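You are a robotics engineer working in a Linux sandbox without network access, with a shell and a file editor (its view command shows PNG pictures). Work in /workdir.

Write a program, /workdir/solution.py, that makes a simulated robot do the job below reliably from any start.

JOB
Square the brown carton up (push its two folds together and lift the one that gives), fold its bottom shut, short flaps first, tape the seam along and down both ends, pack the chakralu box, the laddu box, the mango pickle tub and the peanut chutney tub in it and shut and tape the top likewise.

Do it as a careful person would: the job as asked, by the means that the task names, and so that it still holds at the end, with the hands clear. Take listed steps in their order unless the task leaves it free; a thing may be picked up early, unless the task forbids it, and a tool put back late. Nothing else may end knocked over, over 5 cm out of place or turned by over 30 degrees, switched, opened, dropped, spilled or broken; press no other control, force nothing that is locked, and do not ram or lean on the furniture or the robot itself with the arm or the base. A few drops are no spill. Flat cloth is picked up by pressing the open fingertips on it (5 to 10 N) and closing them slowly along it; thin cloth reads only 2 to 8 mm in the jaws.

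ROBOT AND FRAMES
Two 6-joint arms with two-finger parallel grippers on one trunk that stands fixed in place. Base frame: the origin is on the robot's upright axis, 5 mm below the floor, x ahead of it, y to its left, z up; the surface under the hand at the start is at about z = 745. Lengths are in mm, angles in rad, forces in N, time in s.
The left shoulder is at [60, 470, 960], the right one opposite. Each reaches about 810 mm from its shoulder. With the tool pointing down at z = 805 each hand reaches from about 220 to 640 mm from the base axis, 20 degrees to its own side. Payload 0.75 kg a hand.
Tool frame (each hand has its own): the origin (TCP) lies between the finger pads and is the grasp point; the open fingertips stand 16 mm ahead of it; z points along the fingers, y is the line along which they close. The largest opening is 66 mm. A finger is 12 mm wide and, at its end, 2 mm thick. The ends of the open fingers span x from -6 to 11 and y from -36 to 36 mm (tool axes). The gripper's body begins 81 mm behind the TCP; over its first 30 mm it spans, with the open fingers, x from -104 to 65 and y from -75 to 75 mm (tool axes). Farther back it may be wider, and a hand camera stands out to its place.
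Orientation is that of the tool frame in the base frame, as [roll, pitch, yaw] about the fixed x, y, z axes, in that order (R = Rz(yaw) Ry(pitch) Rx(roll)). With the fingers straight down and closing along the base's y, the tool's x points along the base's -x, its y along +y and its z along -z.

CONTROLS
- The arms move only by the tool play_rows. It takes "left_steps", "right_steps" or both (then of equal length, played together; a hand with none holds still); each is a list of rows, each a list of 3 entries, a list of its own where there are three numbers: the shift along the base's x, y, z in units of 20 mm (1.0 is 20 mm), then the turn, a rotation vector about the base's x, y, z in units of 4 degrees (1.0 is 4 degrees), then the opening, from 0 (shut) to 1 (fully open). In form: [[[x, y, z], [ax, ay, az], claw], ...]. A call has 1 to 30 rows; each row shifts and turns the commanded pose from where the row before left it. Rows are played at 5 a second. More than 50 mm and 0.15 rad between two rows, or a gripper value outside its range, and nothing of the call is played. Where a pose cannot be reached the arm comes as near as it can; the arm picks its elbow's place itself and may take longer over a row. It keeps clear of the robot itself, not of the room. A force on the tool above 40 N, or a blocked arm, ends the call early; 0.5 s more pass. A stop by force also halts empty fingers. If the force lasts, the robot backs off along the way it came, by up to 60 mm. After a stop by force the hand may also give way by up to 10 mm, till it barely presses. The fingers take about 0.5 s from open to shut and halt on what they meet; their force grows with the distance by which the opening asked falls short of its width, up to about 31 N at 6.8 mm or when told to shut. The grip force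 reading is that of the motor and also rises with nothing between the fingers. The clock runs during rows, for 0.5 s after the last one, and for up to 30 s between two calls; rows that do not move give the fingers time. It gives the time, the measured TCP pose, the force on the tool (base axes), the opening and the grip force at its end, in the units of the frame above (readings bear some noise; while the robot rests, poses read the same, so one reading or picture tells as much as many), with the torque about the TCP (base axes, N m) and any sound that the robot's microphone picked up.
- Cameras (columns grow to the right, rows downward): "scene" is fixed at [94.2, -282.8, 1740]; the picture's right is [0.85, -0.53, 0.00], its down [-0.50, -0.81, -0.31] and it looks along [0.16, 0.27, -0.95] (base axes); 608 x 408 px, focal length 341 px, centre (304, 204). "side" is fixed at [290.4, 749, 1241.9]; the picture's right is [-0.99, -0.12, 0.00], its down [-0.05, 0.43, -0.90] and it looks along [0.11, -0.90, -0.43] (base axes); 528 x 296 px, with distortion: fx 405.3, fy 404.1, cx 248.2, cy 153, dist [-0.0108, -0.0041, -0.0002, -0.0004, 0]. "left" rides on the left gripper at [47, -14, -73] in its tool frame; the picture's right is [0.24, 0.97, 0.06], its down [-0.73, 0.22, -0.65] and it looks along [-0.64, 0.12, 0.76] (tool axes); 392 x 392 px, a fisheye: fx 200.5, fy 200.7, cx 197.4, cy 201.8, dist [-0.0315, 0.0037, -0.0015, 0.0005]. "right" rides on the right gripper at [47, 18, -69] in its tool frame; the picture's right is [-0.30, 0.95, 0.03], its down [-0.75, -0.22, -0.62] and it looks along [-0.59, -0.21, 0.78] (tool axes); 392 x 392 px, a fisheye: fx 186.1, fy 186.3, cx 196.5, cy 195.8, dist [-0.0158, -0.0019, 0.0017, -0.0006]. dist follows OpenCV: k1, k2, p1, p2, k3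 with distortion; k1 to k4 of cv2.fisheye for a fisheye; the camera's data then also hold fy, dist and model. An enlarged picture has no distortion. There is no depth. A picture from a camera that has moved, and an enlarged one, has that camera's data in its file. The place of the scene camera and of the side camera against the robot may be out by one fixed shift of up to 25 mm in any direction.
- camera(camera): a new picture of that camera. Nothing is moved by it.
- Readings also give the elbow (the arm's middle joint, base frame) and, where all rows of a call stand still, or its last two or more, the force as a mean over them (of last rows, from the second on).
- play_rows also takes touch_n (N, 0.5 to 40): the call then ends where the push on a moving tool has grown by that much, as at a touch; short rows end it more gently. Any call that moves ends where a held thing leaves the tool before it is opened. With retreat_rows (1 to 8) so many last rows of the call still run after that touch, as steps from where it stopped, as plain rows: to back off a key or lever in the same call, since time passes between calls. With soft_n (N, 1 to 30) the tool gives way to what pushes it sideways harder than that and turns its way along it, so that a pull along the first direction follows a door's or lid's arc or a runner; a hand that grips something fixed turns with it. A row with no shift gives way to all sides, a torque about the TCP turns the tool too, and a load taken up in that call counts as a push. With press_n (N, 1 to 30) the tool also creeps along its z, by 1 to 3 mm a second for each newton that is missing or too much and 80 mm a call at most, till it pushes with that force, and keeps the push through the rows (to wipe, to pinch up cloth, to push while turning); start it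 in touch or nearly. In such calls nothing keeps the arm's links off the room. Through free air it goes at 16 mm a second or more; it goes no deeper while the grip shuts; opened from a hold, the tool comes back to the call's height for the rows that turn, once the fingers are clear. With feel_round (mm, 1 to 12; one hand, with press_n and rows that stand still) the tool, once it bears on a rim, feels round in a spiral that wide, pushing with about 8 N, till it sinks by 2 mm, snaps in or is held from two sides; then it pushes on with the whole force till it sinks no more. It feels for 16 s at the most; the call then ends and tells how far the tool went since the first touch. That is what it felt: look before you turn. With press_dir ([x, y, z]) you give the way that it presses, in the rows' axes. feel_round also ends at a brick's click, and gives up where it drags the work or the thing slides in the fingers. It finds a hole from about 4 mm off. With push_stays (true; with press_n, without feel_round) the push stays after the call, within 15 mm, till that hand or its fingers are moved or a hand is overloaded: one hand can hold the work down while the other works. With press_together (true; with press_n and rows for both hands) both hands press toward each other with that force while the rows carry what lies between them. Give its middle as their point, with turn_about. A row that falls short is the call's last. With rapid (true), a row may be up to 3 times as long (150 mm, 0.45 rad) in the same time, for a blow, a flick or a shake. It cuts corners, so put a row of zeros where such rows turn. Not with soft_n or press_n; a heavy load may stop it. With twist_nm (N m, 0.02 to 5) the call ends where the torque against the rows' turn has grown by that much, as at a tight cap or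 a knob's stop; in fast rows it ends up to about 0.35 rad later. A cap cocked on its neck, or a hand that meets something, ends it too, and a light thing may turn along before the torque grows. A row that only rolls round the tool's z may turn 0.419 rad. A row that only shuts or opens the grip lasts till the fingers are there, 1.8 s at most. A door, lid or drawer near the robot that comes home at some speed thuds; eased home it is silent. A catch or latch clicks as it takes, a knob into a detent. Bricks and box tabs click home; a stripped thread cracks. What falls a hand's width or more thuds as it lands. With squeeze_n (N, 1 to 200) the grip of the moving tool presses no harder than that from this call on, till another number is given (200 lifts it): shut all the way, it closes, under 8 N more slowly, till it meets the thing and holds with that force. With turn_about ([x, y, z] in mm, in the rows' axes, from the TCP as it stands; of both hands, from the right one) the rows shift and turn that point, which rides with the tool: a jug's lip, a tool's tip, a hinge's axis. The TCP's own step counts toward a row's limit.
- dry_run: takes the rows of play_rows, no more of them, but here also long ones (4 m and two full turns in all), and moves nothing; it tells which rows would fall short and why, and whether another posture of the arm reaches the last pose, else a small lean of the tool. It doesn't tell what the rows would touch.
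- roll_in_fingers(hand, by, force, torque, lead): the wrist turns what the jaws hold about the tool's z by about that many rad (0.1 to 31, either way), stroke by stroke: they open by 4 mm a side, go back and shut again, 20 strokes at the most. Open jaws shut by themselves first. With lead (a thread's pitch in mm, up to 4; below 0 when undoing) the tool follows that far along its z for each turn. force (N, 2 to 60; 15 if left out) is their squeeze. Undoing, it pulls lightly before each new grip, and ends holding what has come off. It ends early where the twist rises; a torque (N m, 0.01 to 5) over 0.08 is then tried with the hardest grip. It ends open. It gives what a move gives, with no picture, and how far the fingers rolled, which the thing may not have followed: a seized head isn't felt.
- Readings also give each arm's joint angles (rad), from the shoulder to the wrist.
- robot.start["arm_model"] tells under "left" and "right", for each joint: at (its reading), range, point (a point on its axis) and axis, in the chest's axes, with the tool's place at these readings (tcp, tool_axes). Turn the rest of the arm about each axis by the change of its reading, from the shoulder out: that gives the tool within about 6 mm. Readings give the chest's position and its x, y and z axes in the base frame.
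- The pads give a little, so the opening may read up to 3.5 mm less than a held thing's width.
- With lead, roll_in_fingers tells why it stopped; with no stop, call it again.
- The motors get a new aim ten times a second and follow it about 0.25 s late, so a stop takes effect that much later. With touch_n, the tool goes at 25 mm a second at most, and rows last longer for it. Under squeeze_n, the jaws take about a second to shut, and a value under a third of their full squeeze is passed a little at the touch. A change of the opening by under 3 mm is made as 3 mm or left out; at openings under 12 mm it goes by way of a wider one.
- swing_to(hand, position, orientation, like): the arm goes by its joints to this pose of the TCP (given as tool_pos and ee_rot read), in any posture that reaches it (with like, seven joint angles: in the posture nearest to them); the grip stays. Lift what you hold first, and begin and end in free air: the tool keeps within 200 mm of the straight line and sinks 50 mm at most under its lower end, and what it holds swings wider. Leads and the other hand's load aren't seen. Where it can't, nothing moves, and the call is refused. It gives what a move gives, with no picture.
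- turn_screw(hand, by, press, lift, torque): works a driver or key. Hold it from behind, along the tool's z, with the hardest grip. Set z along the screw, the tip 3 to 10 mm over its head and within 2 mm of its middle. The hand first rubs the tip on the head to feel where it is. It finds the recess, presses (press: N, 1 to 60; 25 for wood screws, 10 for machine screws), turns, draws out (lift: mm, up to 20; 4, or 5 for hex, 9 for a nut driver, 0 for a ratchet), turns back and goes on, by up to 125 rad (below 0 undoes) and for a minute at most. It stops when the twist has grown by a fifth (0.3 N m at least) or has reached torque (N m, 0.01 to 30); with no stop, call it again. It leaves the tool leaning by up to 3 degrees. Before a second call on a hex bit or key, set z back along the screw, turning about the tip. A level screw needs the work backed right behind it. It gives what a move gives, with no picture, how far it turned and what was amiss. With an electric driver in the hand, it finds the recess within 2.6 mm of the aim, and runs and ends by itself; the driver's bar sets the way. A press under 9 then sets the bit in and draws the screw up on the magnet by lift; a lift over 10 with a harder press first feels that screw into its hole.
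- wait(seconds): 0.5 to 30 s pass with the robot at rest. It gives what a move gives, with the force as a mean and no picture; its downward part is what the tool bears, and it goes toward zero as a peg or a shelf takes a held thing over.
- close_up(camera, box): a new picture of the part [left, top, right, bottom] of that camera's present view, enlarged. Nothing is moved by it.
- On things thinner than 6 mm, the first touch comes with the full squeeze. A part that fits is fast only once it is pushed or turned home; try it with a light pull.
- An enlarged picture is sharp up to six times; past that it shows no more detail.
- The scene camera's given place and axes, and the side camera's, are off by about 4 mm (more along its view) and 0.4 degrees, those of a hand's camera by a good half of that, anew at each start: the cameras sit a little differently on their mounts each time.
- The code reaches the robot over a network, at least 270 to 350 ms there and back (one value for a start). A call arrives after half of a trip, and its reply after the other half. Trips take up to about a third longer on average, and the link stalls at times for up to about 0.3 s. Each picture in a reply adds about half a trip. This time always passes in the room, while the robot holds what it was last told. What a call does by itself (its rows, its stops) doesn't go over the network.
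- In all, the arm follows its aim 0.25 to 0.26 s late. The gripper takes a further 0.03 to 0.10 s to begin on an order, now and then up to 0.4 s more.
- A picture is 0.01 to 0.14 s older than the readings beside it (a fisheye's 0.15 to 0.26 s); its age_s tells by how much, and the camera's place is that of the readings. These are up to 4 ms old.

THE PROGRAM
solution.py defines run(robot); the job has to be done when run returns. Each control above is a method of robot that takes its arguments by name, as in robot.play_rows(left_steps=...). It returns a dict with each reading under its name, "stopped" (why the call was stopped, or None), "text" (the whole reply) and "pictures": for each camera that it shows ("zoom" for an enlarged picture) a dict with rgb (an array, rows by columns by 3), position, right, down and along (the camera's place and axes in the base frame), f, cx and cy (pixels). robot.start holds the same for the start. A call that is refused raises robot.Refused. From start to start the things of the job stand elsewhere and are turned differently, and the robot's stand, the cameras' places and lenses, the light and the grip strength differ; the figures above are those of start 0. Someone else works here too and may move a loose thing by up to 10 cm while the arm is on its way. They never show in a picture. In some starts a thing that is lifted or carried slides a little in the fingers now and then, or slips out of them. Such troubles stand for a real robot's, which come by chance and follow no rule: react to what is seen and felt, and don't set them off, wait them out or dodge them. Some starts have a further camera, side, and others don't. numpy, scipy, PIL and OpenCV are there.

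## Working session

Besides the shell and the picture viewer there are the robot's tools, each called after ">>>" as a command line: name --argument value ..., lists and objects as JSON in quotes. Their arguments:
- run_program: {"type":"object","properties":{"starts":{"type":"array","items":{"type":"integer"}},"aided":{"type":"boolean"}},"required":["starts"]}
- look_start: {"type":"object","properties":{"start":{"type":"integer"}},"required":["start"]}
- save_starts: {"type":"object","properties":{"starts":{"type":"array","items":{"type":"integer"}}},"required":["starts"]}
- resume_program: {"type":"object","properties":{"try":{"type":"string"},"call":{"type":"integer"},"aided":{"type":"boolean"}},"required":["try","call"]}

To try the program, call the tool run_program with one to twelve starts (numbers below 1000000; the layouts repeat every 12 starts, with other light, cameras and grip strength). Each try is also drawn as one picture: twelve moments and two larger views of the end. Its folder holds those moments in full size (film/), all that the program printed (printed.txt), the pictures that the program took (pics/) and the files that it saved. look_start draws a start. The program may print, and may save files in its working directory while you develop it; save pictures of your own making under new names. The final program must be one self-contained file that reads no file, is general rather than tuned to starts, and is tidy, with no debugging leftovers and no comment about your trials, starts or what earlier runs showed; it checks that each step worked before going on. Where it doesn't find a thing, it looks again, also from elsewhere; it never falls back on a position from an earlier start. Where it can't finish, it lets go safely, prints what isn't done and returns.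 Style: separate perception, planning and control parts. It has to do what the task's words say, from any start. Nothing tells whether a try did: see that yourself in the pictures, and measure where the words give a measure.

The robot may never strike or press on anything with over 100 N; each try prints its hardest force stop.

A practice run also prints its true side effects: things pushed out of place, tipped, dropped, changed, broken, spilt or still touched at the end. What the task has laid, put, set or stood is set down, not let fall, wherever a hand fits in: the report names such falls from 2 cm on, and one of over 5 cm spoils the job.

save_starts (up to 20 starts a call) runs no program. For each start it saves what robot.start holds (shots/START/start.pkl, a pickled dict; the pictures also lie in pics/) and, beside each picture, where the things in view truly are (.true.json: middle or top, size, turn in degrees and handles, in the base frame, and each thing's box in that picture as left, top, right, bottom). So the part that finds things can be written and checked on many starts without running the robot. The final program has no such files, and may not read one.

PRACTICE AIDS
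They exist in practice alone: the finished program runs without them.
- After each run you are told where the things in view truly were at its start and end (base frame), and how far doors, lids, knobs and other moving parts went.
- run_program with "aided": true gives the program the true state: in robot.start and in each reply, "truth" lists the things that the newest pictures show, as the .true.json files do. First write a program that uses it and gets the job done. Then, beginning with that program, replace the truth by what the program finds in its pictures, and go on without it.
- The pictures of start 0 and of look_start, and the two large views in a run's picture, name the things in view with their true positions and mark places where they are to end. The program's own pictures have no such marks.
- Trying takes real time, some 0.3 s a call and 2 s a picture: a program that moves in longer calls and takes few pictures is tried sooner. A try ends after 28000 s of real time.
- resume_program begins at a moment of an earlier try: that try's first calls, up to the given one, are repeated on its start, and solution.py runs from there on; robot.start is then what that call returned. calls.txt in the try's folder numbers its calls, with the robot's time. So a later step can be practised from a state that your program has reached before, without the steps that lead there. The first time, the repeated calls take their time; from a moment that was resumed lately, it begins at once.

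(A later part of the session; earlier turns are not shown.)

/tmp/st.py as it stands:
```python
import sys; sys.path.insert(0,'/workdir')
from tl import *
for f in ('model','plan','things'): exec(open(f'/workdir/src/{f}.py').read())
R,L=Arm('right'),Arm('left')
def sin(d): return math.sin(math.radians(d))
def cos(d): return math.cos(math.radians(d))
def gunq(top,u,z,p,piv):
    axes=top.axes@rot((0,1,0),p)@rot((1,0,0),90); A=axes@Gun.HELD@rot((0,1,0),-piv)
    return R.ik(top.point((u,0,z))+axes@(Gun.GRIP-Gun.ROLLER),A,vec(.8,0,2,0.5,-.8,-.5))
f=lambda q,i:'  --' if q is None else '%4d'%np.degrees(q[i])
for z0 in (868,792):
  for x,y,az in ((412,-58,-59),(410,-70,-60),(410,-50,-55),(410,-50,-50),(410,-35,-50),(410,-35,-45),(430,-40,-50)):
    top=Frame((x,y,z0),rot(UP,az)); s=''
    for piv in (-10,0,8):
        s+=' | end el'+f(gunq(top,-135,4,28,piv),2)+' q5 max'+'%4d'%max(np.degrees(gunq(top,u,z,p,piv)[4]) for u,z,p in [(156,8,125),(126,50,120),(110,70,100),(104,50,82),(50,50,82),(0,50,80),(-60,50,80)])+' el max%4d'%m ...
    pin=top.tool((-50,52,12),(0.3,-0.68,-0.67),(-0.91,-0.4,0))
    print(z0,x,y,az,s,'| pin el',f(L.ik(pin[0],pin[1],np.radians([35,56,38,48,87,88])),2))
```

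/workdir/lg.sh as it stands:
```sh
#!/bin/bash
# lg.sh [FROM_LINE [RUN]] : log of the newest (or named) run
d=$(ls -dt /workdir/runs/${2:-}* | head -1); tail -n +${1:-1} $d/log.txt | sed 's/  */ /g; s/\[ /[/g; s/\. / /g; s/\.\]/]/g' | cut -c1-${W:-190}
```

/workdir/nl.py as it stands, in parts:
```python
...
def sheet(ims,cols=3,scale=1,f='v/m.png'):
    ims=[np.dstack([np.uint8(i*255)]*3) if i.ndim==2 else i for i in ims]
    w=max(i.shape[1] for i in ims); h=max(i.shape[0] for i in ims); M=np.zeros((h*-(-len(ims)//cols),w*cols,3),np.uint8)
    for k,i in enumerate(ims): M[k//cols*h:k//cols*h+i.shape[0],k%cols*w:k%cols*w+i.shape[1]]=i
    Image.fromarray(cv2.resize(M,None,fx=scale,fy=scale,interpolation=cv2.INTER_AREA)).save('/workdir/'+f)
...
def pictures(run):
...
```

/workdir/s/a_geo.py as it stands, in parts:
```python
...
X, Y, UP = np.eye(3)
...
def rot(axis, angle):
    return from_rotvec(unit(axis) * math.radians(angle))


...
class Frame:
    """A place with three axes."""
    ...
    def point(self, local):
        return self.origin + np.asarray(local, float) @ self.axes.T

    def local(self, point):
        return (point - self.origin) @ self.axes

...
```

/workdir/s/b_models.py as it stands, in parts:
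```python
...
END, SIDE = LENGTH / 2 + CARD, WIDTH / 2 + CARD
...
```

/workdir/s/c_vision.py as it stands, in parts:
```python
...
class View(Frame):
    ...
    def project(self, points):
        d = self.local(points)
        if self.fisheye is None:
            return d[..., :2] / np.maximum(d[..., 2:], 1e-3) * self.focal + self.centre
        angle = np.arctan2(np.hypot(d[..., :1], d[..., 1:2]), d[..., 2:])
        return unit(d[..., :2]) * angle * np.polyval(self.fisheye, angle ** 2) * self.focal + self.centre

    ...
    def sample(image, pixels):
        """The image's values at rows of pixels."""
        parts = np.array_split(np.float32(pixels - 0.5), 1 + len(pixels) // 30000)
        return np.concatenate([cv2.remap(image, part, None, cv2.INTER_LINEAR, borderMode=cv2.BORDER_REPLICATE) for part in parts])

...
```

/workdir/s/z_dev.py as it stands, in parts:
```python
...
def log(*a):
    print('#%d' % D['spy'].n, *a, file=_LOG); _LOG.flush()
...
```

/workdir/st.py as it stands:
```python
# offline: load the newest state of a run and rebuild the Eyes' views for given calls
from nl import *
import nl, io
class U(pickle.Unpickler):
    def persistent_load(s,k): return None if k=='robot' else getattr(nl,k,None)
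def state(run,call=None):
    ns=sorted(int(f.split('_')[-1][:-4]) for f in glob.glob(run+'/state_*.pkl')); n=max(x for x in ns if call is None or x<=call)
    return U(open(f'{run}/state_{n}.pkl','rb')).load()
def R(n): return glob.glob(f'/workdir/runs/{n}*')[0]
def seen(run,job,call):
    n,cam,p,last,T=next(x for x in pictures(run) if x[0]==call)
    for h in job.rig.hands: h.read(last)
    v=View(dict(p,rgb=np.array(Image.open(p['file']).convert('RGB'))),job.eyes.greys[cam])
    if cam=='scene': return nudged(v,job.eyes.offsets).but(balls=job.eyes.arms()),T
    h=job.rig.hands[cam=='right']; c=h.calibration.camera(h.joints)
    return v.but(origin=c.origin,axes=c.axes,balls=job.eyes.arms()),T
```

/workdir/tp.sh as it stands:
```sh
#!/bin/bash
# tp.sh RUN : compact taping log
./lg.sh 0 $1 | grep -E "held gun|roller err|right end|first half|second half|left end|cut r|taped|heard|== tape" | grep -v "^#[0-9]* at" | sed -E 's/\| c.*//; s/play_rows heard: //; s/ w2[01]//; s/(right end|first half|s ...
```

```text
truly, at the start (base frame, mm): chakralu box middle [352.0, 273.0, 757.0], turned 14.0 degrees; brown carton inside top [295.0, 76.0, 817.0], turned -84.0 degrees; laddu box middle [308.0, -375.0, 756.0], turned 166.0 degrees; mango pickle tub middle [483.0, 275.0, 758.0], turned -62.0 degrees; peanut chutney tub middle [468.0, -323.0, 758.0], turned -86.0 degrees; brown carton back wall middle [354.0, -69.0, 749.0], turned to 178.0 degrees (shut 90.0, open 0.0); brown carton right wall middle [358.0, -104.0, 743.0], turned to 2.0 degrees (shut 90.0, open 0.0); brown carton back bottom flap middle [266.0, -78.0, 749.0], turned to 0.0 degrees (shut 90.0, open 0.0); brown carton right bottom flap middle [273.0, -112.0, 743.0], turned to -0.0 degrees (shut 90.0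, open 0.0); brown carton back top flap middle [443.0, -60.0, 749.0], turned to 0.0 degrees (shut 90.0, open 0.0); brown carton right top flap middle [442.0, -95.0, 743.0], turned to -0.0 degrees (shut 90.0, open 0.0); brown carton left bottom flap middle [251.0, 107.0, 747.0], turned to 0.0 degrees (shut 90.0, open 0.0); brown carton left wall middle [336.0, 115.0, 747.0], turned to 2.0 degrees (shut 90.0, open 0.0); brown carton front bottom flap middle [251.0, 71.0, 740.0], turned to 0.0 degrees (shut 90.0, open 0.0); brown carton front top flap middle [428.0, 89.0, 740.0], turned to 0.0 degrees (shut 90.0, open 0.0); brown carton left top flap middle [420.0, 124.0, 747.0], turned to 0.0 degrees (shut 90.0, open 0.0)
truly, at the end (base frame, mm): brown carton middle [469.0, -130.0, 791.0], turned -52.0 degrees; chakralu box middle [479.0, -215.0, 764.0], turned -143.0 degrees; brown carton inside top [409.0, -178.0, 746.0], turned -52.0 degrees; laddu box middle [394.0, -102.0, 763.0], turned -140.0 degrees; mango pickle tub middle [441.0, -161.0, 762.0], turned 153.0 degrees; peanut chutney tub middle [383.0, -194.0, 762.0], turned -109.0 degrees; red tape gun middle [406.0, -447.0, 767.0], turned 37.0 degrees; brown carton back wall middle [348.0, -225.0, 791.0], turned to 90.1 degrees (shut 90.0, open 0.0); brown carton back top flap middle [378.0, -202.0, 841.0], turned to 90.2 degrees (shut 90.0, open 0.0); brown carton right top flap middle [454.0, -235.0, 838.0], turned to 90.0 degrees (shut 90.0, open 0.0)
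truly, parts that move: brown carton back wall turns from 90 (shut) to 0 (open) degrees: 178 at the start, 45 to 178 on the way, 90.1 at the end; brown carton right wall turns from 90 (shut) to 0 (open) degrees: 2 at the start, 2 to 135 on the way, 89.9 at the end; brown carton back bottom flap turns from 90 (shut) to 0 (open) degrees: 0 at the start, 0 to 90.7 on the way, 90 at the end; brown carton right bottom flap turns from 90 (shut) to 0 (open) degrees: -0 at the start, -0 to 128.1 on the way, 89.7 at the end; brown carton back top flap turns from 90 (shut) to 0 (open) degrees: 0 at the start, -0.8 to 90.3 on the way, 90.2 at the end; brown carton right top flap turns from 90 (shut) to 0 (open) degrees: -0 at the start, -0.7 to 130.2 on the way, 90 at the end; brown carton left bottom flap turns from 90 (shut) to 0 (open) degrees: 0 at the start, 0 to 126.2 on the way, 89.7 at the end; brown carton left wall turns from 90 (shut) to 0 (open) degrees: 2 at the start, 2 to 135 on the way, 89.9 at the end
The carton is packed and taped.

start 44: the program ran to its end; ended at 3467 s after 1180 calls; force stops 0; side effects: none; picture: runs/091_start44/film.png
truly, at the start (base frame, mm): chakralu box middle [411.0, 295.0, 750.0], turned -8.0 degrees; brown carton inside top [355.0, 38.0, 809.0], turned -87.0 degrees; laddu box middle [504.0, 370.0, 749.0], turned -25.0 degrees; mango pickle tub middle [329.0, -281.0, 750.0], turned -72.0 degrees; peanut chutney tub middle [447.0, -258.0, 750.0], turned -67.0 degrees; brown carton back bottom flap middle [317.0, -114.0, 742.0], turned to 0.0 degrees (shut 90.0, open 0.0); brown carton right bottom flap middle [323.0, -149.0, 735.0], turned to -0.0 degrees (shut 90.0, open 0.0); brown carton left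 bottom flap middle [313.0, 71.0, 739.0], turned to 0.0 degrees (shut 90.0, open 0.0); brown carton back wall middle [406.0, -110.0, 742.0], turned to 178.0 degrees (shut 90.0, open 0.0); brown carton left wall middle [397.0, 75.0, 739.0], turned to 2.0 degrees (shut 90.0, open 0.0); brown carton right wall middle [408.0, -145.0, 735.0], turned to 2.0 degrees (shut 90.0, open 0.0); brown carton front bottom flap middle [310.0, 36.0, 733.0], turned to 0.0 degrees (shut 90.0, open 0.0); brown carton left top flap middle [482.0, 79.0, 739.0], turned to 0.0 degrees (shut 90.0, open 0.0); brown carton back top flap middle [495.0, -105.0, 742.0], turned to 0.0 degrees (shut 90.0, open 0.0); brown carton right top flap middle [493.0, -141.0, 735.0], turned to -0.0 degrees (shut 90.0, open 0.0); brown carton front top flap middle [488.0, 44.0, 733.0], turned to 0.0 degrees (shut 90.0, open 0.0)
truly, at the end (base frame, mm): brown carton middle [483.0, -76.0, 783.0], turned -58.0 degrees; chakralu box middle [481.0, -161.0, 757.0], turned 31.0 degrees; brown carton inside top [417.0, -116.0, 739.0], turned -58.0 degrees; laddu box middle [411.0, -40.0, 756.0], turned 32.0 degrees; mango pickle tub middle [450.0, -94.0, 753.0], turned -103.0 degrees; peanut chutney tub middle [391.0, -131.0, 753.0], turned 111.0 degrees
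truly, parts that move: brown carton back bottom flap turns from 90 (shut) to 0 (open) degrees: 0 at the start, 0 to 90.8 on the way, 90 at the end; brown carton right bottom flap turns from 90 (shut) to 0 (open) degrees: -0 at the start, -0 to 130.7 on the way, 89.7 at the end; brown carton left bottom flap turns from 90 (shut) to 0 (open) degrees: 0 at the start, -0.1 to 125.9 on the way, 89.7 at the end; brown carton back wall turns from 90 (shut) to 0 (open) degrees: 178 at the start, 45 to 178 on the way, 90 at the end; brown carton left wall turns from 90 (shut) to 0 (open) degrees: 2 at the start, 2 to 135 on the way, 90 at the end; brown carton right wall turns from 90 (shut) to 0 (open) degrees: 2 at the start, 2 to 135 on the way, 90 at the end; brown carton front bottom flap turns from 90 (shut) to 0 (open) degrees: 0 at the start, -1.5 to 90.3 on the way, 90 at the end; brown carton left top flap turns from 90 (shut) to 0 (open) degrees: 0 at the start, -0.1 to 125.5 on the way, 90 at the end
The carton is packed and taped.

start 45: the program ran to its end; ended at 2299 s after 934 calls; force stops 1, the hardest at 48 N; side effects: none; picture: runs/091_start45/film.png
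truly, at the start (base frame, mm): chakralu box middle [312.0, 256.0, 755.0], turned 34.0 degrees; brown carton inside top [293.0, 57.0, 813.0], turned -89.0 degrees; laddu box middle [430.0, 250.0, 754.0], turned 27.0 degrees; mango pickle tub middle [353.0, -395.0, 754.0], turned -113.0 degrees; peanut chutney tub middle [242.0, -296.0, 754.0], turned -69.0 degrees; brown carton back wall middle [341.0, -92.0, 746.0], turned to 178.0 degrees (shut 90.0, open 0.0); brown carton right wall middle [342.0, -127.0, 739.0], turned to 2.0 degrees (shut 90.0, open 0.0); brown carton back bottom flap middle [252.0, -94.0, 746.0], turned to 0.0 degrees (shut 90.0, open 0.0); brown carton left wall middle [336.0, 93.0, 743.0], turned to 2.0 degrees (shut 90.0, open 0.0); brown carton back top flap middle [430.0, -90.0, 746.0], turned to 0.0 degrees (shut 90.0, open 0.0); brown carton right bottom flap middle [257.0, -129.0, 739.0], turned to -0.0 degrees (shut 90.0, open 0.0); brown carton right top flap middle [427.0, -125.0, 739.0], turned to -0.0 degrees (shut 90.0, open 0.0); brown carton left bottom flap middle [252.0, 91.0, 743.0], turned to 0.0 degrees (shut 90.0, open 0.0); brown carton left top flap middle [421.0, 95.0, 743.0], turned to 0.0 degrees (shut 90.0, open 0.0); brown carton front bottom flap middle [248.0, 56.0, 737.0], turned to 0.0 degrees (shut 90.0, open 0.0); brown carton front top flap middle [426.0, 60.0, 737.0], turned to 0.0 degrees (shut 90.0, open 0.0)
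truly, at the end (base frame, mm): brown carton middle [321.0, 10.0, 737.0], turned -72.0 degrees; chakralu box middle [374.0, 359.0, 755.0], turned 33.0 degrees; brown carton inside top [278.0, -4.0, 813.0], turned -72.0 degrees; laddu box middle [430.0, 250.0, 754.0], turned 27.0 degrees; mango pickle tub middle [353.0, -395.0, 754.0], turned -113.0 degrees; peanut chutney tub middle [242.0, -296.0, 754.0], turned -69.0 degrees; brown carton right bottom flap middle [293.0, -178.0, 783.0], turned to -0.1 degrees (shut 90.0, open 0.0)
truly, parts that move: brown carton back wall turns from 90 (shut) to 0 (open) degrees: 178 at the start, 89.2 to 178 on the way, 141.9 at the end; brown carton right wall turns from 90 (shut) to 0 (open) degrees: 2 at the start, 2 to 90.8 on the way, 38.1 at the end; brown carton back bottom flap turns from 90 (shut) to 0 (open) degrees: 0 at the start, 0 to 0.1 on the way, 0.1 at the end; brown carton left wall turns from 90 (shut) to 0 (open) degrees: 2 at the start, 2 to 90.8 on the way, 38.1 at the end; brown carton back top flap turns from 90 (shut) to 0 (open) degrees: 0 at the start, 0 to 0.1 on the way, 0.1 at the end; brown carton right bottom flap turns from 90 (shut) to 0 (open) degrees: -0 at the start, -0.1 to -0 on the way, -0.1 at the end; brown carton right top flap turns from 90 (shut) to 0 (open) degrees: -0 at the start, -0.1 to -0 on the way, -0.1 at the end; brown carton left bottom flap turns from 90 (shut) to 0 (open) degrees: 0 at the start, 0 to 0 on the way, -0 at the end
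Not done: square the carton up; fold the bott

start 46: the program ran to its end; ended at 2862 s after 963 calls; force stops 0; side effects: none; picture: runs/091_start46/film.png
truly, at the start (base frame, mm): chakralu box middle [413.0, 253.0, 756.0], turned 13.0 degrees; brown carton inside top [387.0, -11.0, 816.0], turned -82.0 degrees; laddu box middle [531.0, 275.0, 755.0], turned 45.0 degrees; mango pickle tub middle [351.0, -387.0, 757.0], turned -74.0 degrees; peanut chutney tub middle [430.0, -307.0, 757.0], turned -84.0 degrees; brown carton left bottom flap middle [342.0, 18.0, 746.0], turned to 0.0 degrees (shut 90.0, open 0.0); brown carton left wall middle [426.0, 31.0, 746.0], turned to 2.0 degrees (shut 90.0, open 0.0); brown carton front bottom flap middle [343.0, -17.0, 739.0], turned to 0.0 degrees (shut 90.0, open 0.0); brown carton left top flap middle [510.0, 43.0, 746.0], turned to 0.0 degrees (shut 90.0, open 0.0); brown carton back bottom flap middle [365.0, -165.0, 748.0], turned to 0.0 degrees (shut 90.0, open 0.0); brown carton right bottom flap middle [374.0, -200.0, 742.0], turned to -0.0 degrees (shut 90.0, open 0.0); brown carton front top flap middle [519.0, 9.0, 739.0], turned to 0.0 degrees (shut 90.0, open 0.0); brown carton back wall middle [453.0, -152.0, 748.0], turned to 178.0 degrees (shut 90.0, open 0.0); brown carton back top flap middle [541.0, -139.0, 748.0], turned to 0.0 degrees (shut 90.0, open 0.0); brown carton right top flap middle [542.0, -175.0, 742.0], turned to -0.0 degrees (shut 90.0, open 0.0)
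truly, at the end (base frame, mm): brown carton middle [482.0, -128.0, 790.0], turned -51.0 degrees; chakralu box middle [492.0, -210.0, 763.0], turned -143.0 degrees; brown carton inside top [422.0, -176.0, 745.0], turned -51.0 degrees; laddu box middle [410.0, -103.0, 762.0], turned 39.0 degrees; mango pickle tub middle [452.0, -148.0, 760.0], turned -98.0 degrees; peanut chutney tub middle [391.0, -197.0, 760.0], turned 105.0 degrees; brown carton back wall middle [361.0, -224.0, 790.0], turned to 90.0 degrees (shut 90.0, open 0.0); brown carton back top flap middle [391.0, -200.0, 840.0], turned to 90.2 degrees (shut 90.0, open 0.0); brown carton right top flap middle [468.0, -233.0, 836.0], turned to 90.0 degrees (shut 90.0, open 0.0)
truly, parts that move: brown carton left bottom flap turns from 90 (shut) to 0 (open) degrees: 0 at the start, 0 to 126.7 on the way, 89.7 at the end; brown carton left wall turns from 90 (shut) to 0 (open) degrees: 2 at the start, 2 to 135 on the way, 90 at the end; brown carton front bottom flap turns from 90 (shut) to 0 (open) degrees: 0 at the start, -0.7 to 90.3 on the way, 90 at the end; brown carton left top flap turns from 90 (shut) to 0 (open) degrees: 0 at the start, -0.8 to 130.5 on the way, 90 at the end; brown carton back bottom flap turns from 90 (shut) to 0 (open) degrees: 0 at the start, 0 to 90.7 on the way, 90 at the end; brown carton right bottom flap turns from 90 (shut) to 0 (open) degrees: -0 at the start, -0 to 134.3 on the way, 89.7 at the end; brown carton front top flap turns from 90 (shut) to 0 (open) degrees: 0 at the start, -0.6 to 90.6 on the way, 90.3 at the end; brown carton back wall turns from 90 (shut) to 0 (open) degrees: 178 at the start, 45 to 178 on the way, 90 at the end
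The carton is packed and taped.

start 47: the program ran to its end; ended at 2287 s after 776 calls; force stops 0; side effects: none; picture: runs/091_start47/film.png
truly, at the start (base frame, mm): chakralu box middle [569.0, 262.0, 762.0], turned -157.0 degrees; brown carton inside top [402.0, 43.0, 820.0], turned -79.0 degrees; laddu box middle [435.0, 315.0, 760.0], turned -155.0 degrees; mango pickle tub middle [531.0, -264.0, 761.0], turned -56.0 degrees; peanut chutney tub middle [350.0, -313.0, 761.0], turned -83.0 degrees; brown carton left wall middle [440.0, 85.0, 750.0], turned to 2.0 degrees (shut 90.0, open 0.0); brown carton left bottom flap middle [356.0, 70.0, 750.0], turned to 0.0 degrees (shut 90.0, open 0.0); brown carton front bottom flap middle [359.0, 35.0, 744.0], turned to 0.0 degrees (shut 90.0, open 0.0); brown carton left top flap middle [523.0, 101.0, 750.0], turned to 0.0 degrees (shut 90.0, open 0.0); brown carton back bottom flap middle [386.0, -113.0, 753.0], turned to 0.0 degrees (shut 90.0, open 0.0); brown carton front top flap middle [533.0, 67.0, 744.0], turned to 0.0 degrees (shut 90.0, open 0.0); brown carton right bottom flap middle [396.0, -147.0, 746.0], turned to -0.0 degrees (shut 90.0, open 0.0); brown carton back wall middle [474.0, -96.0, 753.0], turned to 178.0 degrees (shut 90.0, open 0.0); brown carton right wall middle [480.0, -131.0, 746.0], turned to 2.0 degrees (shut 90.0, open 0.0); brown carton back top flap middle [561.0, -80.0, 753.0], turned to 0.0 degrees (shut 90.0, open 0.0); carton leaflet middle [776.0, 136.0, 874.0], turned -88.0 degrees
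truly, at the end (base frame, mm): brown carton middle [467.0, -132.0, 794.0], turned -52.0 degrees; chakralu box middle [476.0, -218.0, 769.0], turned -142.0 degrees; brown carton inside top [407.0, -179.0, 750.0], turned -52.0 degrees; laddu box middle [389.0, -103.0, 768.0], turned 37.0 degrees; mango pickle tub middle [433.0, -154.0, 765.0], turned -51.0 degrees; peanut chutney tub middle [378.0, -199.0, 765.0], turned 72.0 degrees; brown carton back wall middle [346.0, -226.0, 794.0], turned to 90.1 degrees (shut 90.0, open 0.0); red tape gun middle [485.0, -441.0, 771.0], turned -5.0 degrees; brown carton back top flap middle [376.0, -203.0, 845.0], turned to 90.2 degrees (shut 90.0, open 0.0); brown carton right top flap middle [452.0, -237.0, 841.0], turned to 90.0 degrees (shut 90.0, open 0.0)
truly, parts that move: brown carton left wall turns from 90 (shut) to 0 (open) degrees: 2 at the start, 2 to 135 on the way, 89.9 at the end; brown carton left bottom flap turns from 90 (shut) to 0 (open) degrees: 0 at the start, 0 to 125.6 on the way, 89.7 at the end; brown carton front bottom flap turns from 90 (shut) to 0 (open) degrees: 0 at the start, -0.3 to 90.3 on the way, 90 at the end; brown carton left top flap turns from 90 (shut) to 0 (open) degrees: 0 at the start, -0.1 to 127.9 on the way, 90 at the end; brown carton back bottom flap turns from 90 (shut) to 0 (open) degrees: 0 at the start, 0 to 90.6 on the way, 90 at the end; brown carton front top flap turns from 90 (shut) to 0 (open) degrees: 0 at the start, -0.8 to 90.6 on the way, 90.3 at the end; brown carton right bottom flap turns from 90 (shut) to 0 (open) degrees: -0 at the start, -0 to 127.7 on the way, 89.7 at the end; brown carton back wall turns from 90 (shut) to 0 (open) degrees: 178 at the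 start, 45 to 178 on the way, 90.1 at the end
The carton is packed and taped.
```

```bash
cd /workdir
cp -r s old/s_091b; cat > fl.sh <<'E'
#!/bin/bash
# fl.sh RUN : failures per start
for d in runs/$1_*; do echo -n "${d#runs/*_start}: "; grep '!! Trying' $d/log.txt | sed 's/!! Trying to //; s/; the commanded.*//; s/stopped in row//; s/the //g' | cut -c1-${W:-75} | tr '\n' '|'; echo; done
E
chmod +x fl.sh; ./fl.sh 091
```

```text
36: #343 tape bottom: flaps did not go down.|#433 tape bottom: tape does not run all way.|#486 tape bottom: flaps did not go down.|#543 tape bottom: flaps did not go down.|#594 tape bottom:  14 (right hand): held thing left tool|#609 tape bottom: right hand has no room or reach for laying gun down.|#617 tape bottom: right hand has no room or reach for laying gun down.|#624 tape bottom: right hand has no room or reach for laying gun down.|
37: #174 square carton up: folds did not part.|#442 tape bottom: tape does not run all way.|#466 tape bottom:  15 (right hand): held thing left tool|#726 pack mango pickle tub: carton could not be brought to its place.|#803 pack mango pickle tub: carton could not be brought to its place.|#880 pack mango pickle tub: carton could not be brought to its place.|#1049 tape top:  15 (right hand): held thing left tool|#1100 tape top:  16 (right hand): held thing left tool|#1110 tape top: right hand has no room or reach for laying gun down.|#1115 tape top: right hand has no room or reach for laying gun down.|#1120 tape top: right hand has no room or reach for laying gun down.|#1125 tape top: right hand has no room or reach for laying gun down.|#1130 tape top: right hand has no room or reach for laying gun down.|#1135 tape top: right hand has no room or reach for laying gun down.|
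38: #481 pack laddu box:  6 (left hand): held thing left tool|#745 tape top: tape does not run all way.|
39: #163 square carton up:  1 (right hand): force on tool passed its limit at 4|#184 square carton up:  1 (right hand): force on tool passed its limit at 4|#206 square carton up:  1 (right hand): force on tool passed its limit at 5|#226 square carton up:  1 (right hand): force on tool passed its limit at 4|#247 square carton up:  1 (right hand): force on tool passed its limit at 4|#268 square carton up:  1 (right hand): force on tool passed its limit at 4|#289 square carton up:  1 (right hand): force on tool passed its limit at 4|#310 square carton up:  1 (right hand): force on tool passed its limit at 5|
40: #691 tape top: tape gun was not seen in fingers.|
41: #181 square carton up: folds did not part.|#508 tape bottom: tape does not run all way.|#596 tape bottom: tape does not run all way.|#685 tape bottom: tape does not run all way.|#771 tape bottom: tape does not run all way.|#857 tape bottom: tape does not run all way.|#924 tape bottom:  23 (right hand): held thing left tool|#957 tape bottom: right hand has no room or reach for laying gun down.|#962 tape bottom: right hand has no room or reach for laying gun down.|
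42: #197 square carton up: folds did not part.|#257 square carton up: a fingertip slid off its fold.|#298 square carton up: a fingertip slid off its fold.|#339 square carton up: a fingertip slid off its fold.|#348 square carton up: right hand has no room or reach for squaring.|#353 square carton up: right hand has no room or reach for squaring.|#358 square carton up: right hand has no room or reach for squaring.|#363 square carton up: right hand has no room or reach for squaring.|
43: #368 tape bottom: tape does not run all way.|
44: #263 fold bottom's far flap: a flap has sprung back.|#422 tape bottom: tape does not run all way.|#514 tape bottom: tape does not run all way.|#606 tape bottom: tape does not run all way.|#695 tape bottom: tape does not run all way.|
45: #179 square carton up:  3 (right hand): force on tool passed its limit at 4|#288 square carton up: carton is nowhere to be seen.|#395 square carton up: carton is nowhere to be seen.|#502 square carton up: carton is nowhere to be seen.|#609 square carton up: carton is nowhere to be seen.|#716 square carton up: carton is nowhere to be seen.|#823 square carton up: carton is nowhere to be seen.|#930 square carton up: carton is nowhere to be seen.|
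46: #378 tape bottom: tape does not run all way.|#455 tape bottom: tape does not run all way.|#537 tape bottom: tape does not run all way.|
47: #690 tape top: tape does not run all way.|
```

```bash
cd /workdir; for s in 36 37 38 41 44 46 47; do echo "-- $s"; ./tp.sh 091_start$s | sed 's/#[0-9]* == tape the \([a-z]*\)[^;]*;/ <\1>/g; s/roller err/e/; s/right end/RE/; s/first half/H1/; s/second half/H2/; s/left end/LE/; s/taped //g; s/True/T/g; s/False/F/g; s/cut F[0-9]* \[[^]]*\];//; s/\([0-9]\)\.[0-9]/\1/g; s/ F[0-9]* / /g' | grep -v "^ <" | cut -c1-230; done
```

```text
-- 36
#387  [-0 0 -1 -0 3 -1] ;e [-0 0 -2];r;r;RE w22 [130 1 42] ;rrr;H1 w22 [44 -3 62] ;rrr;rrr;H2 w22 [-103 -1 62] ;r;r;rr;LE w22 [-135 -0 1] ;snap;#404 cut w22 [-160 -0 134] ;T;T;F;T;T;F;T;T;F;T;T;F;#594 thud | stopped in row 14 (rig
-- 37
#397  [5 0 3 -0 1 -0] ;e [-1 -0 -5];rr;r;RE w22 [134 1 41 ] ;rrr;H1 w22 [44 -2 63] ;rrrr;rr;H2 w22 [-102 -2 62] ;r;LE w22 [-134 2 3] ;snap;#413 cut w22 [-157 1 133] ;T;F;T;F;T;F;
#504  [-0 0 4 -0 -0 -0] ;e [-1 2 -3];rr;r;RE w23 [134 3 37] ;r;rr;H1 w22 [44 -4 62] ;rrr;rrr;H2 w22 [-101 -3 62] ;r;rr;LE w23 [-137 5 -13] ;snap;#522 cut w23 [-164 5 123] ;T;T;T; <top>#1049 thud | stopped in row 15 (right hand): t
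-- 38
#349  [2 0 -0 -0 -1 -0] ;e [-1 -1 -3];rr;rr;RE w22 [128 5 43] ;rr;H1 w22 [40 -0 64] ;rrr;rrr;H2 w22 [-103 -0 65] ;r;r;LE w22 [-135 2 -1] ;snap;#365 cut w22 [-158 4 131] ;T;T;T; <top>
#706  [1 0 1 -0 -1 -0] ;e [-2 -4 -3];rr;r;RE w22 [131 4 40] ;rrr;H1 w22 [41 -0 64] ;rrr;rrr;H2 w22 [-102 0 64] ;rr;LE w22 [-135 6 1] ;snap;#722 cut w22 [-152 12 131] ;T;F;T;F;
#779  [0 0 -0 -0 -1 -1] ;e [-1 -3 -3];rr;r;RE w22 [132 2 39] ;rrr;H1 w22 [43 -0 64] ;rrr;rrr;H2 w22 [-103 1 64] ;rr;r;LE w22 [-135 6 -2 ] ;snap;#796 cut w22 [-157 3 131] ;T;T;T;#867 !! The carton is packed and taped.;
-- 41
#462  [-0 -0 4 0 -1 -0] ;e [-1 2 -4];r;rr;RE w22 [132 4 43] ;rr;H1 w22 [42 -5 62] ;rrrr;rr;H2 w22 [-106 -3 63] ;r;r;LE w22 [-131 -0 -0] ;snap;#478 cut w22 [-154 3 133] ;T;T;F;T;T;F;
#550  [-3 -0 -1 -0 0 -0] ;e [-1 0 -4];r;rr;RE w22 [131 1 43] ;rr;H1 w22 [42 -3 62] ;rrr;rrr;H2 w22 [-105 -1 63] ;r;r;r;LE w22 [-138 3 -5] ;snap;#567 cut w22 [-162 4 130] ;T;T;F;T;T;F;
#637  [0 -0 1 0 -0 -1] ;e [0 1 -6];r;r;r;RE w22 [131 1 43] ;rr;H1 w22 [38 -6 62] ;rrr;rrr;H2 w22 [-104 -4 63] ;r;r;r;LE w22 [-139 -1 -8] ;snap;#655 cut w22 [-161 0 131] ;T;T;F;T;T;F;
#726  [-1 -0 2 0 -0 -1 ] ;e [-1 2 -4];r;rr;RE w22 [129 -1 44] ;rr;H1 w22 [43 -7 63 ] ;rrr;rrr;H2 w22 [-104 -4 63] ;rr;r;LE w22 [-132 -1 -4 ] ;snap;#742 cut w22 [-157 1 131] ;T;T;F;T;T;F;
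#812  [-5 -0 -0 0 2 -0] ;e [-1 2 -4];r;rr;RE w22 [130 -0 43] ;rr;H1 w22 [42 -5 63] ;rrr;rrr;H2 w22 [-104 -4 63] ;r;rr;LE w22 [-138 2 -5 ] ;snap;#828 cut w22 [-161 5 134] ;T;T;F;T;T;F;
#898  [2 -0 3 -0 -1 -1 ] ;e [-1 2 -5];r;r;r;RE w22 [130 0 44] ;rr;H1 w22 [40 -6 63] ;rrr;rrr;H2 w22 [-103 -2 63] ;r;r;r;LE w22 [-140 3 -9] ;snap;#916 cut w22 [-164 5 131] ;#924 play_rows the head leant on something, up to 4 N | he
-- 44
#377  [5 -1 -3 -0 1 -0] ;e [0 7 -5];r;rr;RE w22 [128 -3 47] ;rr;H1 w22 [39 -7 64] ;rrr;rrr;H2 w22 [-104 -6 65] ;r;rr;LE w22 [-136 -3 -0] ;snap;#393 cut w22 [-157 -2 135] ;T;T;F;T;T;F;
#466  [5 -1 -2 0 0 0] ;e [-1 7 -3];r;r;r;RE w22 [129 -2 41] ;rr;H1 w22 [42 -7 65] ;rrrr;rrr;H2 w22 [-102 -5 65] ;r;r;r;LE w23 [-138 -5 -3] ;snap;#484 cut w23 [-158 4 132] ;T;T;F;T;T;F;
#558  [2 -2 -3 0 4 -0] ;e [-0 5 -5];r;r;r;RE w22 [127 -3 50 ] ;rr;H1 w22 [38 -5 64] ;rrr;rrr;H2 w22 [-101 -3 65] ;r;r;r;LE w23 [-142 -3 -6] ;snap;#576 cut w23 [-165 2 133] ;T;T;F;T;T;F;
#649  [2 -1 0 -0 -1 -0] ;e [-1 3 -4];r;r;RE w22 [130 -1 44] ;rrr;H1 w22 [41 -6 65] ;rrr;rrr;H2 w22 [-101 -5 65 ] ;rr;LE w22 [-134 -2 -2] ;snap;#665 cut w22 [-158 0 133] ;T;T;F;T;T;F;
#739  [6 -1 -0 0 -3 1] ;e [-1 5 -0];rr;rr;RE w22 [132 -3 39] ;rr;H1 w22 [45 -8 65 ] ;rrr;rrr;H2 w22 [-99 -5 64] ;r;r;r;LE w24 [-139 -3 -12] ;snap;#756 cut w23 [-163 5 128] ;T;T;T; <top>
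#1097  [10 -1 -0 0 -3 1 ] ;e [-1 6 -1];rr;r;RE w22 [130 -1 42] ;rrr;H1 w22 [42 -10 65] ;rrr;rrr;H2 w22 [-99 -7 65] ;rr;rsnap, r;LE w23 [-137 2 -8] ;snap;#1113 cut w23 [-167 4 129] ;T;T;T;#1180 !! The carton is packed and taped.;
-- 46
#336  [3 -1 0 0 -0 -0] ;e [-5 -11 -1];rr;r;RE w22 [134 11 43] ;r;rr;H1 w22 [49 6 63] ;rrr;rrr;H2 w22 [-98 6 63] ;r;LE w23 [-114 9 56] ;#352 cut w22 [-152 3 134] ;snap;T;F;T;F;
#415  [4 -0 -1 -0 0 -0] ;e [-4 -8 -3];rr;rr;RE w22 [136 15 42] ;rr;H1 w22 [46 7 64 ] ;rrrr;rr;H2 w22 [-100 7 63] ;r;LE w23 [-118 8 53 ] ;r;#431 cut w22 [-150 5 133] ;snap;T;F;T;F;
#493  [5 -0 -2 -0 0 -0] ;e [-5 -9 -3];r;r;r;RE w22 [135 12 43] ;rr;H1 w22 [46 6 64] ;rrr;rrr;H2 w22 [-100 8 63] ;r;LE w22 [-133 6 0] ;snap;#511 cut w22 [-153 8 133] ;T;F;T;F;
#588  [4 -0 -2 -0 0 -0] ;e [-4 -8 -4 ];r;rr;RE w22 [134 13 45 ] ;rr;H1 w22 [46 8 64 ] ;rrr;rrr;H2 w22 [-101 9 64 ] ;r;rr;LE w22 [-127 9 2] ;snap;#604 cut w22 [-150 11 134] ;T;T;T; <top>
#913  [4 -0 -1 -0 -0 -0] ;e [-5 -8 -2];rr;r;RE w22 [134 11 41] ;r;rr;H1 w22 [50 7 63] ;rrrr;rrr;H2 w22 [-97 7 63] ;rr;r;LE w22 [-129 13 1] ;snap;#929 cut w22 [-153 11 134] ;T;T;T;#963 !! The carton is packed and taped.;
-- 47
#319  [1 0 2 -0 -4 -0] ;e [1 3 -2];rr;rr;RE w22 [128 -0 44 ] ;rr;H1 w22 [39 -11 63] ;rrr;rrr;H2 w22 [-110 -6 63 ] ;r;LE w22 [-140 -5 -1] ;snap;#335 cut w22 [-164 -4 133] ;T;T;T; <top>
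#648  [1 0 0 -0 -3 -1 ] ;e [1 6 -3];rr;r;RE w22 [129 -4 38] ;rrr;H1 w22 [37 -8 63] ;rrrr;rr;H2 w22 [-120 -10 58] ;LE w22 [-141 1 -2] ;#664 cut w22 [-168 2 132 ] ;snap;T;F;T;F;
#730  [1 0 1 -0 -3 -1 ] ;e [2 5 -3];r;r;r;RE w22 [134 -1 34] ;r;rr;H1 w22 [41 -6 63 ] ;rrr;rr;H2 w22 [-107 -4 62] ;rr;r;LE w23 [-143 2 -7] ;snap;#747 cut w23 [-167 5 132] ;T;T;T;#776 !! The carton is packed and taped.;
```

```bash
cd /workdir; cat > tw.py <<'P'
# tw.py RUN:CALL ... : rectified end wall from the tape check pictures
from st import *
ims=[]
for a in sys.argv[1:]:
    run,n=a.split(':'); run=R(run); n=int(n); job,_,_=state(run,n); v,T=seen(run,job,n)
    import re
    L=[l for l in open(run+'/log.txt') if 'see carton [' in l and int(l[1:].split()[0])<=n][-1]; m=[float(x) for x in re.findall(r'-?\d+\.?\d*',L)[1:5]]
    c=Frame(m[:3],rot(UP,m[3])); end=np.sign(c.local(v.origin)[0])
    g=np.array([[(end*END,-end*-y,z) for y in np.arange(-60,60,0.75)] for z in np.arange(60,-30,-0.75)])
    im=np.clip(v.sample(v.rgb,v.project(c.point(g)))*110,0,255).astype(np.uint8)
    for z in range(8,45,6): im[int((60-z)/.75),[67,93]]=(0,255,255)
    ims.append(cv2.putText(im.copy(),a[-6:],(2,115),0,0.4,(255,255,255)))
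sheet(ims,6,1.4)
P
python3 tw.py $(for s in 36 37 38 41 43 44 46 47; do grep "taped False" runs/091_start$s/log.txt | awk 'NR%2==1' | head -3 | sed "s/#\([0-9]*\).*/091_start$s:\1/"; done) 2>&1 | tail -5
```

```text
                                                                        ~~~~^^^^^^^^^^^
  File "/workdir/st.py", line 11, in seen
    n,cam,p,last,T=next(x for x in pictures(run) if x[0]==call)
                   ~~~~^^^^^^^^^^^^^^^^^^^^^^^^^^^^^^^^^^^^^^^^
StopIteration
```

View /workdir/v/m.png

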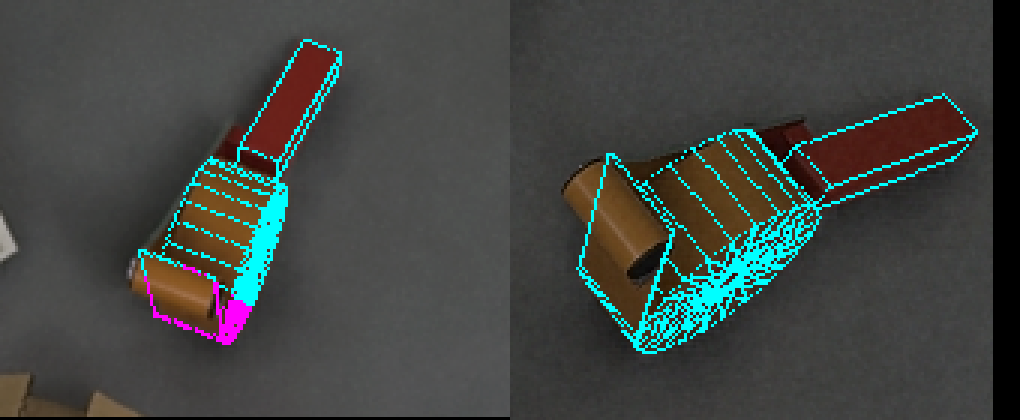

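```bash
cd /workdir; sed -i 's/n=int(n); job/n=max(p[0] for p in pictures(run) if p[0]<=int(n)); job/' tw.py; python3 tw.py $(for s in 36 37 38 41 43 44 46 47; do grep "taped False" runs/091_start$s/log.txt | awk 'NR%2==1' | head -3 | sed "s/#\([0-9]*\).*/091_start$s:\1/"; done) 2>&1 | tail -5
```

```text
(no output)
```

View /workdir/v/m.png

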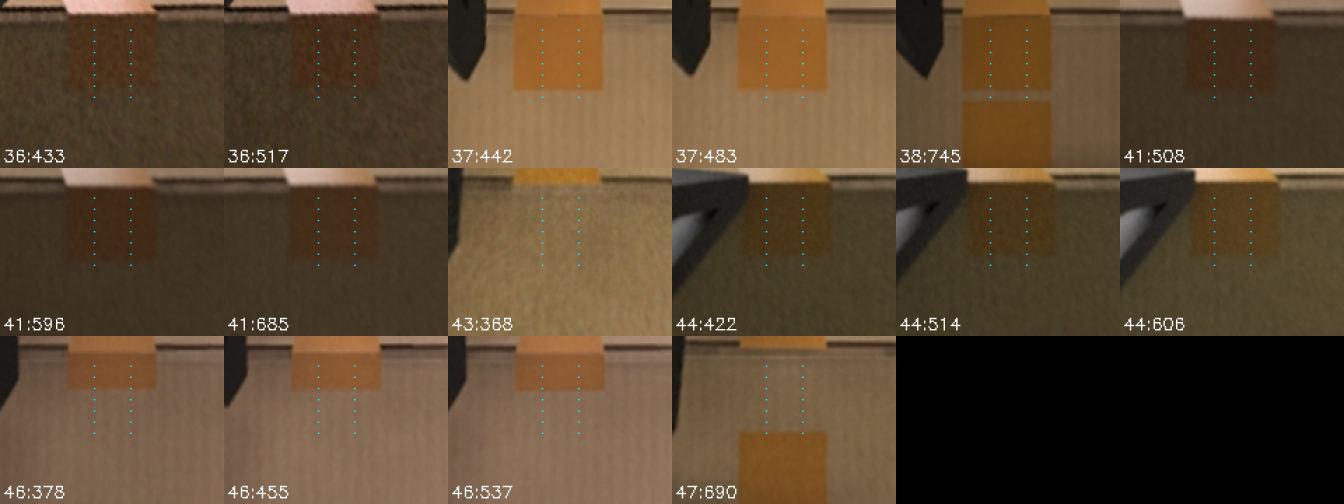

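```bash
cd /workdir
./lg.sh 0 091_start36 | grep -B3 "did not go down" | grep -E "see|hold" | cut -c1-130; ./lg.sh 0 091_start40 | grep -B1 "not seen in" | cut -c1-180; ./tp.sh 091_start43 | sed -n 2p | cut -c1-250; grep -h "r25$" runs/091_*/log.txt | grep -o "\[[0-9]*, [0-9]*\] r25" | tr -d ' r' | sed 's/25$//' | tr '\n' ' '; cat > p2.py <<'P'
# p2.py scale cols RUN:CALL ...: last picture at or before each call
from st import *
def pc(a):
    run,n=a.split(':'); P={p[0]:p for p in pictures(R(run))}; k=max(k for k in P if k<=int(n)); return np.array(Image.open(P[k][2]['file']).convert('RGB'))
sheet([pc(a) for a in sys.argv[3:]],int(sys.argv[2]),float(sys.argv[1]))
P
python3 p2.py 0.8 3 091_start36:343 091_start40:691 091_start45:192
```

```text
#342 hold l [5.6 -5.1 45.3] F25 w33 | c [408 -182 872] -52 0 tip -0 sk 90 [90, 90, 90, 90]
#343 see carton NOT FOUND [78, 147] r25
#485 hold l [6.7 -4.2 45.7] F22 w33 | c [405 -180 872] -51 0 tip -0 sk 90 [90, 90, 90, 90]
#486 see carton NOT FOUND [81, 148] r25
#542 hold l [5.9 -4.9 45.5] F22 w33 | c [405 -181 872] -51 0 tip -0 sk 90 [90, 90, 90, 90]
#543 see carton NOT FOUND [78, 148] r25
#691 held gun [0 0 0 0 0 0] [[34, 108], [5, 101], [16, 122], [5, 103], [17, 123], [5, 102], [0, 168], [0, 98], [0, 104]]
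#691 !! Trying to tape the top: the tape gun was not seen in the fingers.
#325  [3.8 -0.1 2.6 -0.4 -2.9 -1.7] ;roller err [-1 1.3 -3.8];r;r;right end F4 w22 [134.9 2.1 37.6] ;rrr;first half F11 w22 [41.7 0.6 61.4] ;rrr;rrr;second half F10 w22 [-105.4 -0.9 62.3] ;left end F12 w22 [-134.8 0.8 -4 ] ;#341 cut F10 w22 [-158.7 2
[78,147] [88,145] [81,148] [78,148] [87,144] [97,149] [120,154] [97,130] [85,130] [95,136] [84,119] [81,120] [103,150] [101,149] [101,149] [98,151] [99,151] [94,149] [102,145] [92,144] [122,125] [110,130] [109,130] [109,130] [111,130] [103,130] [109,120] [116,129] [116,132] [115,131] [114,131] [112,121] [93,137] [87,122] [85,123] 
```

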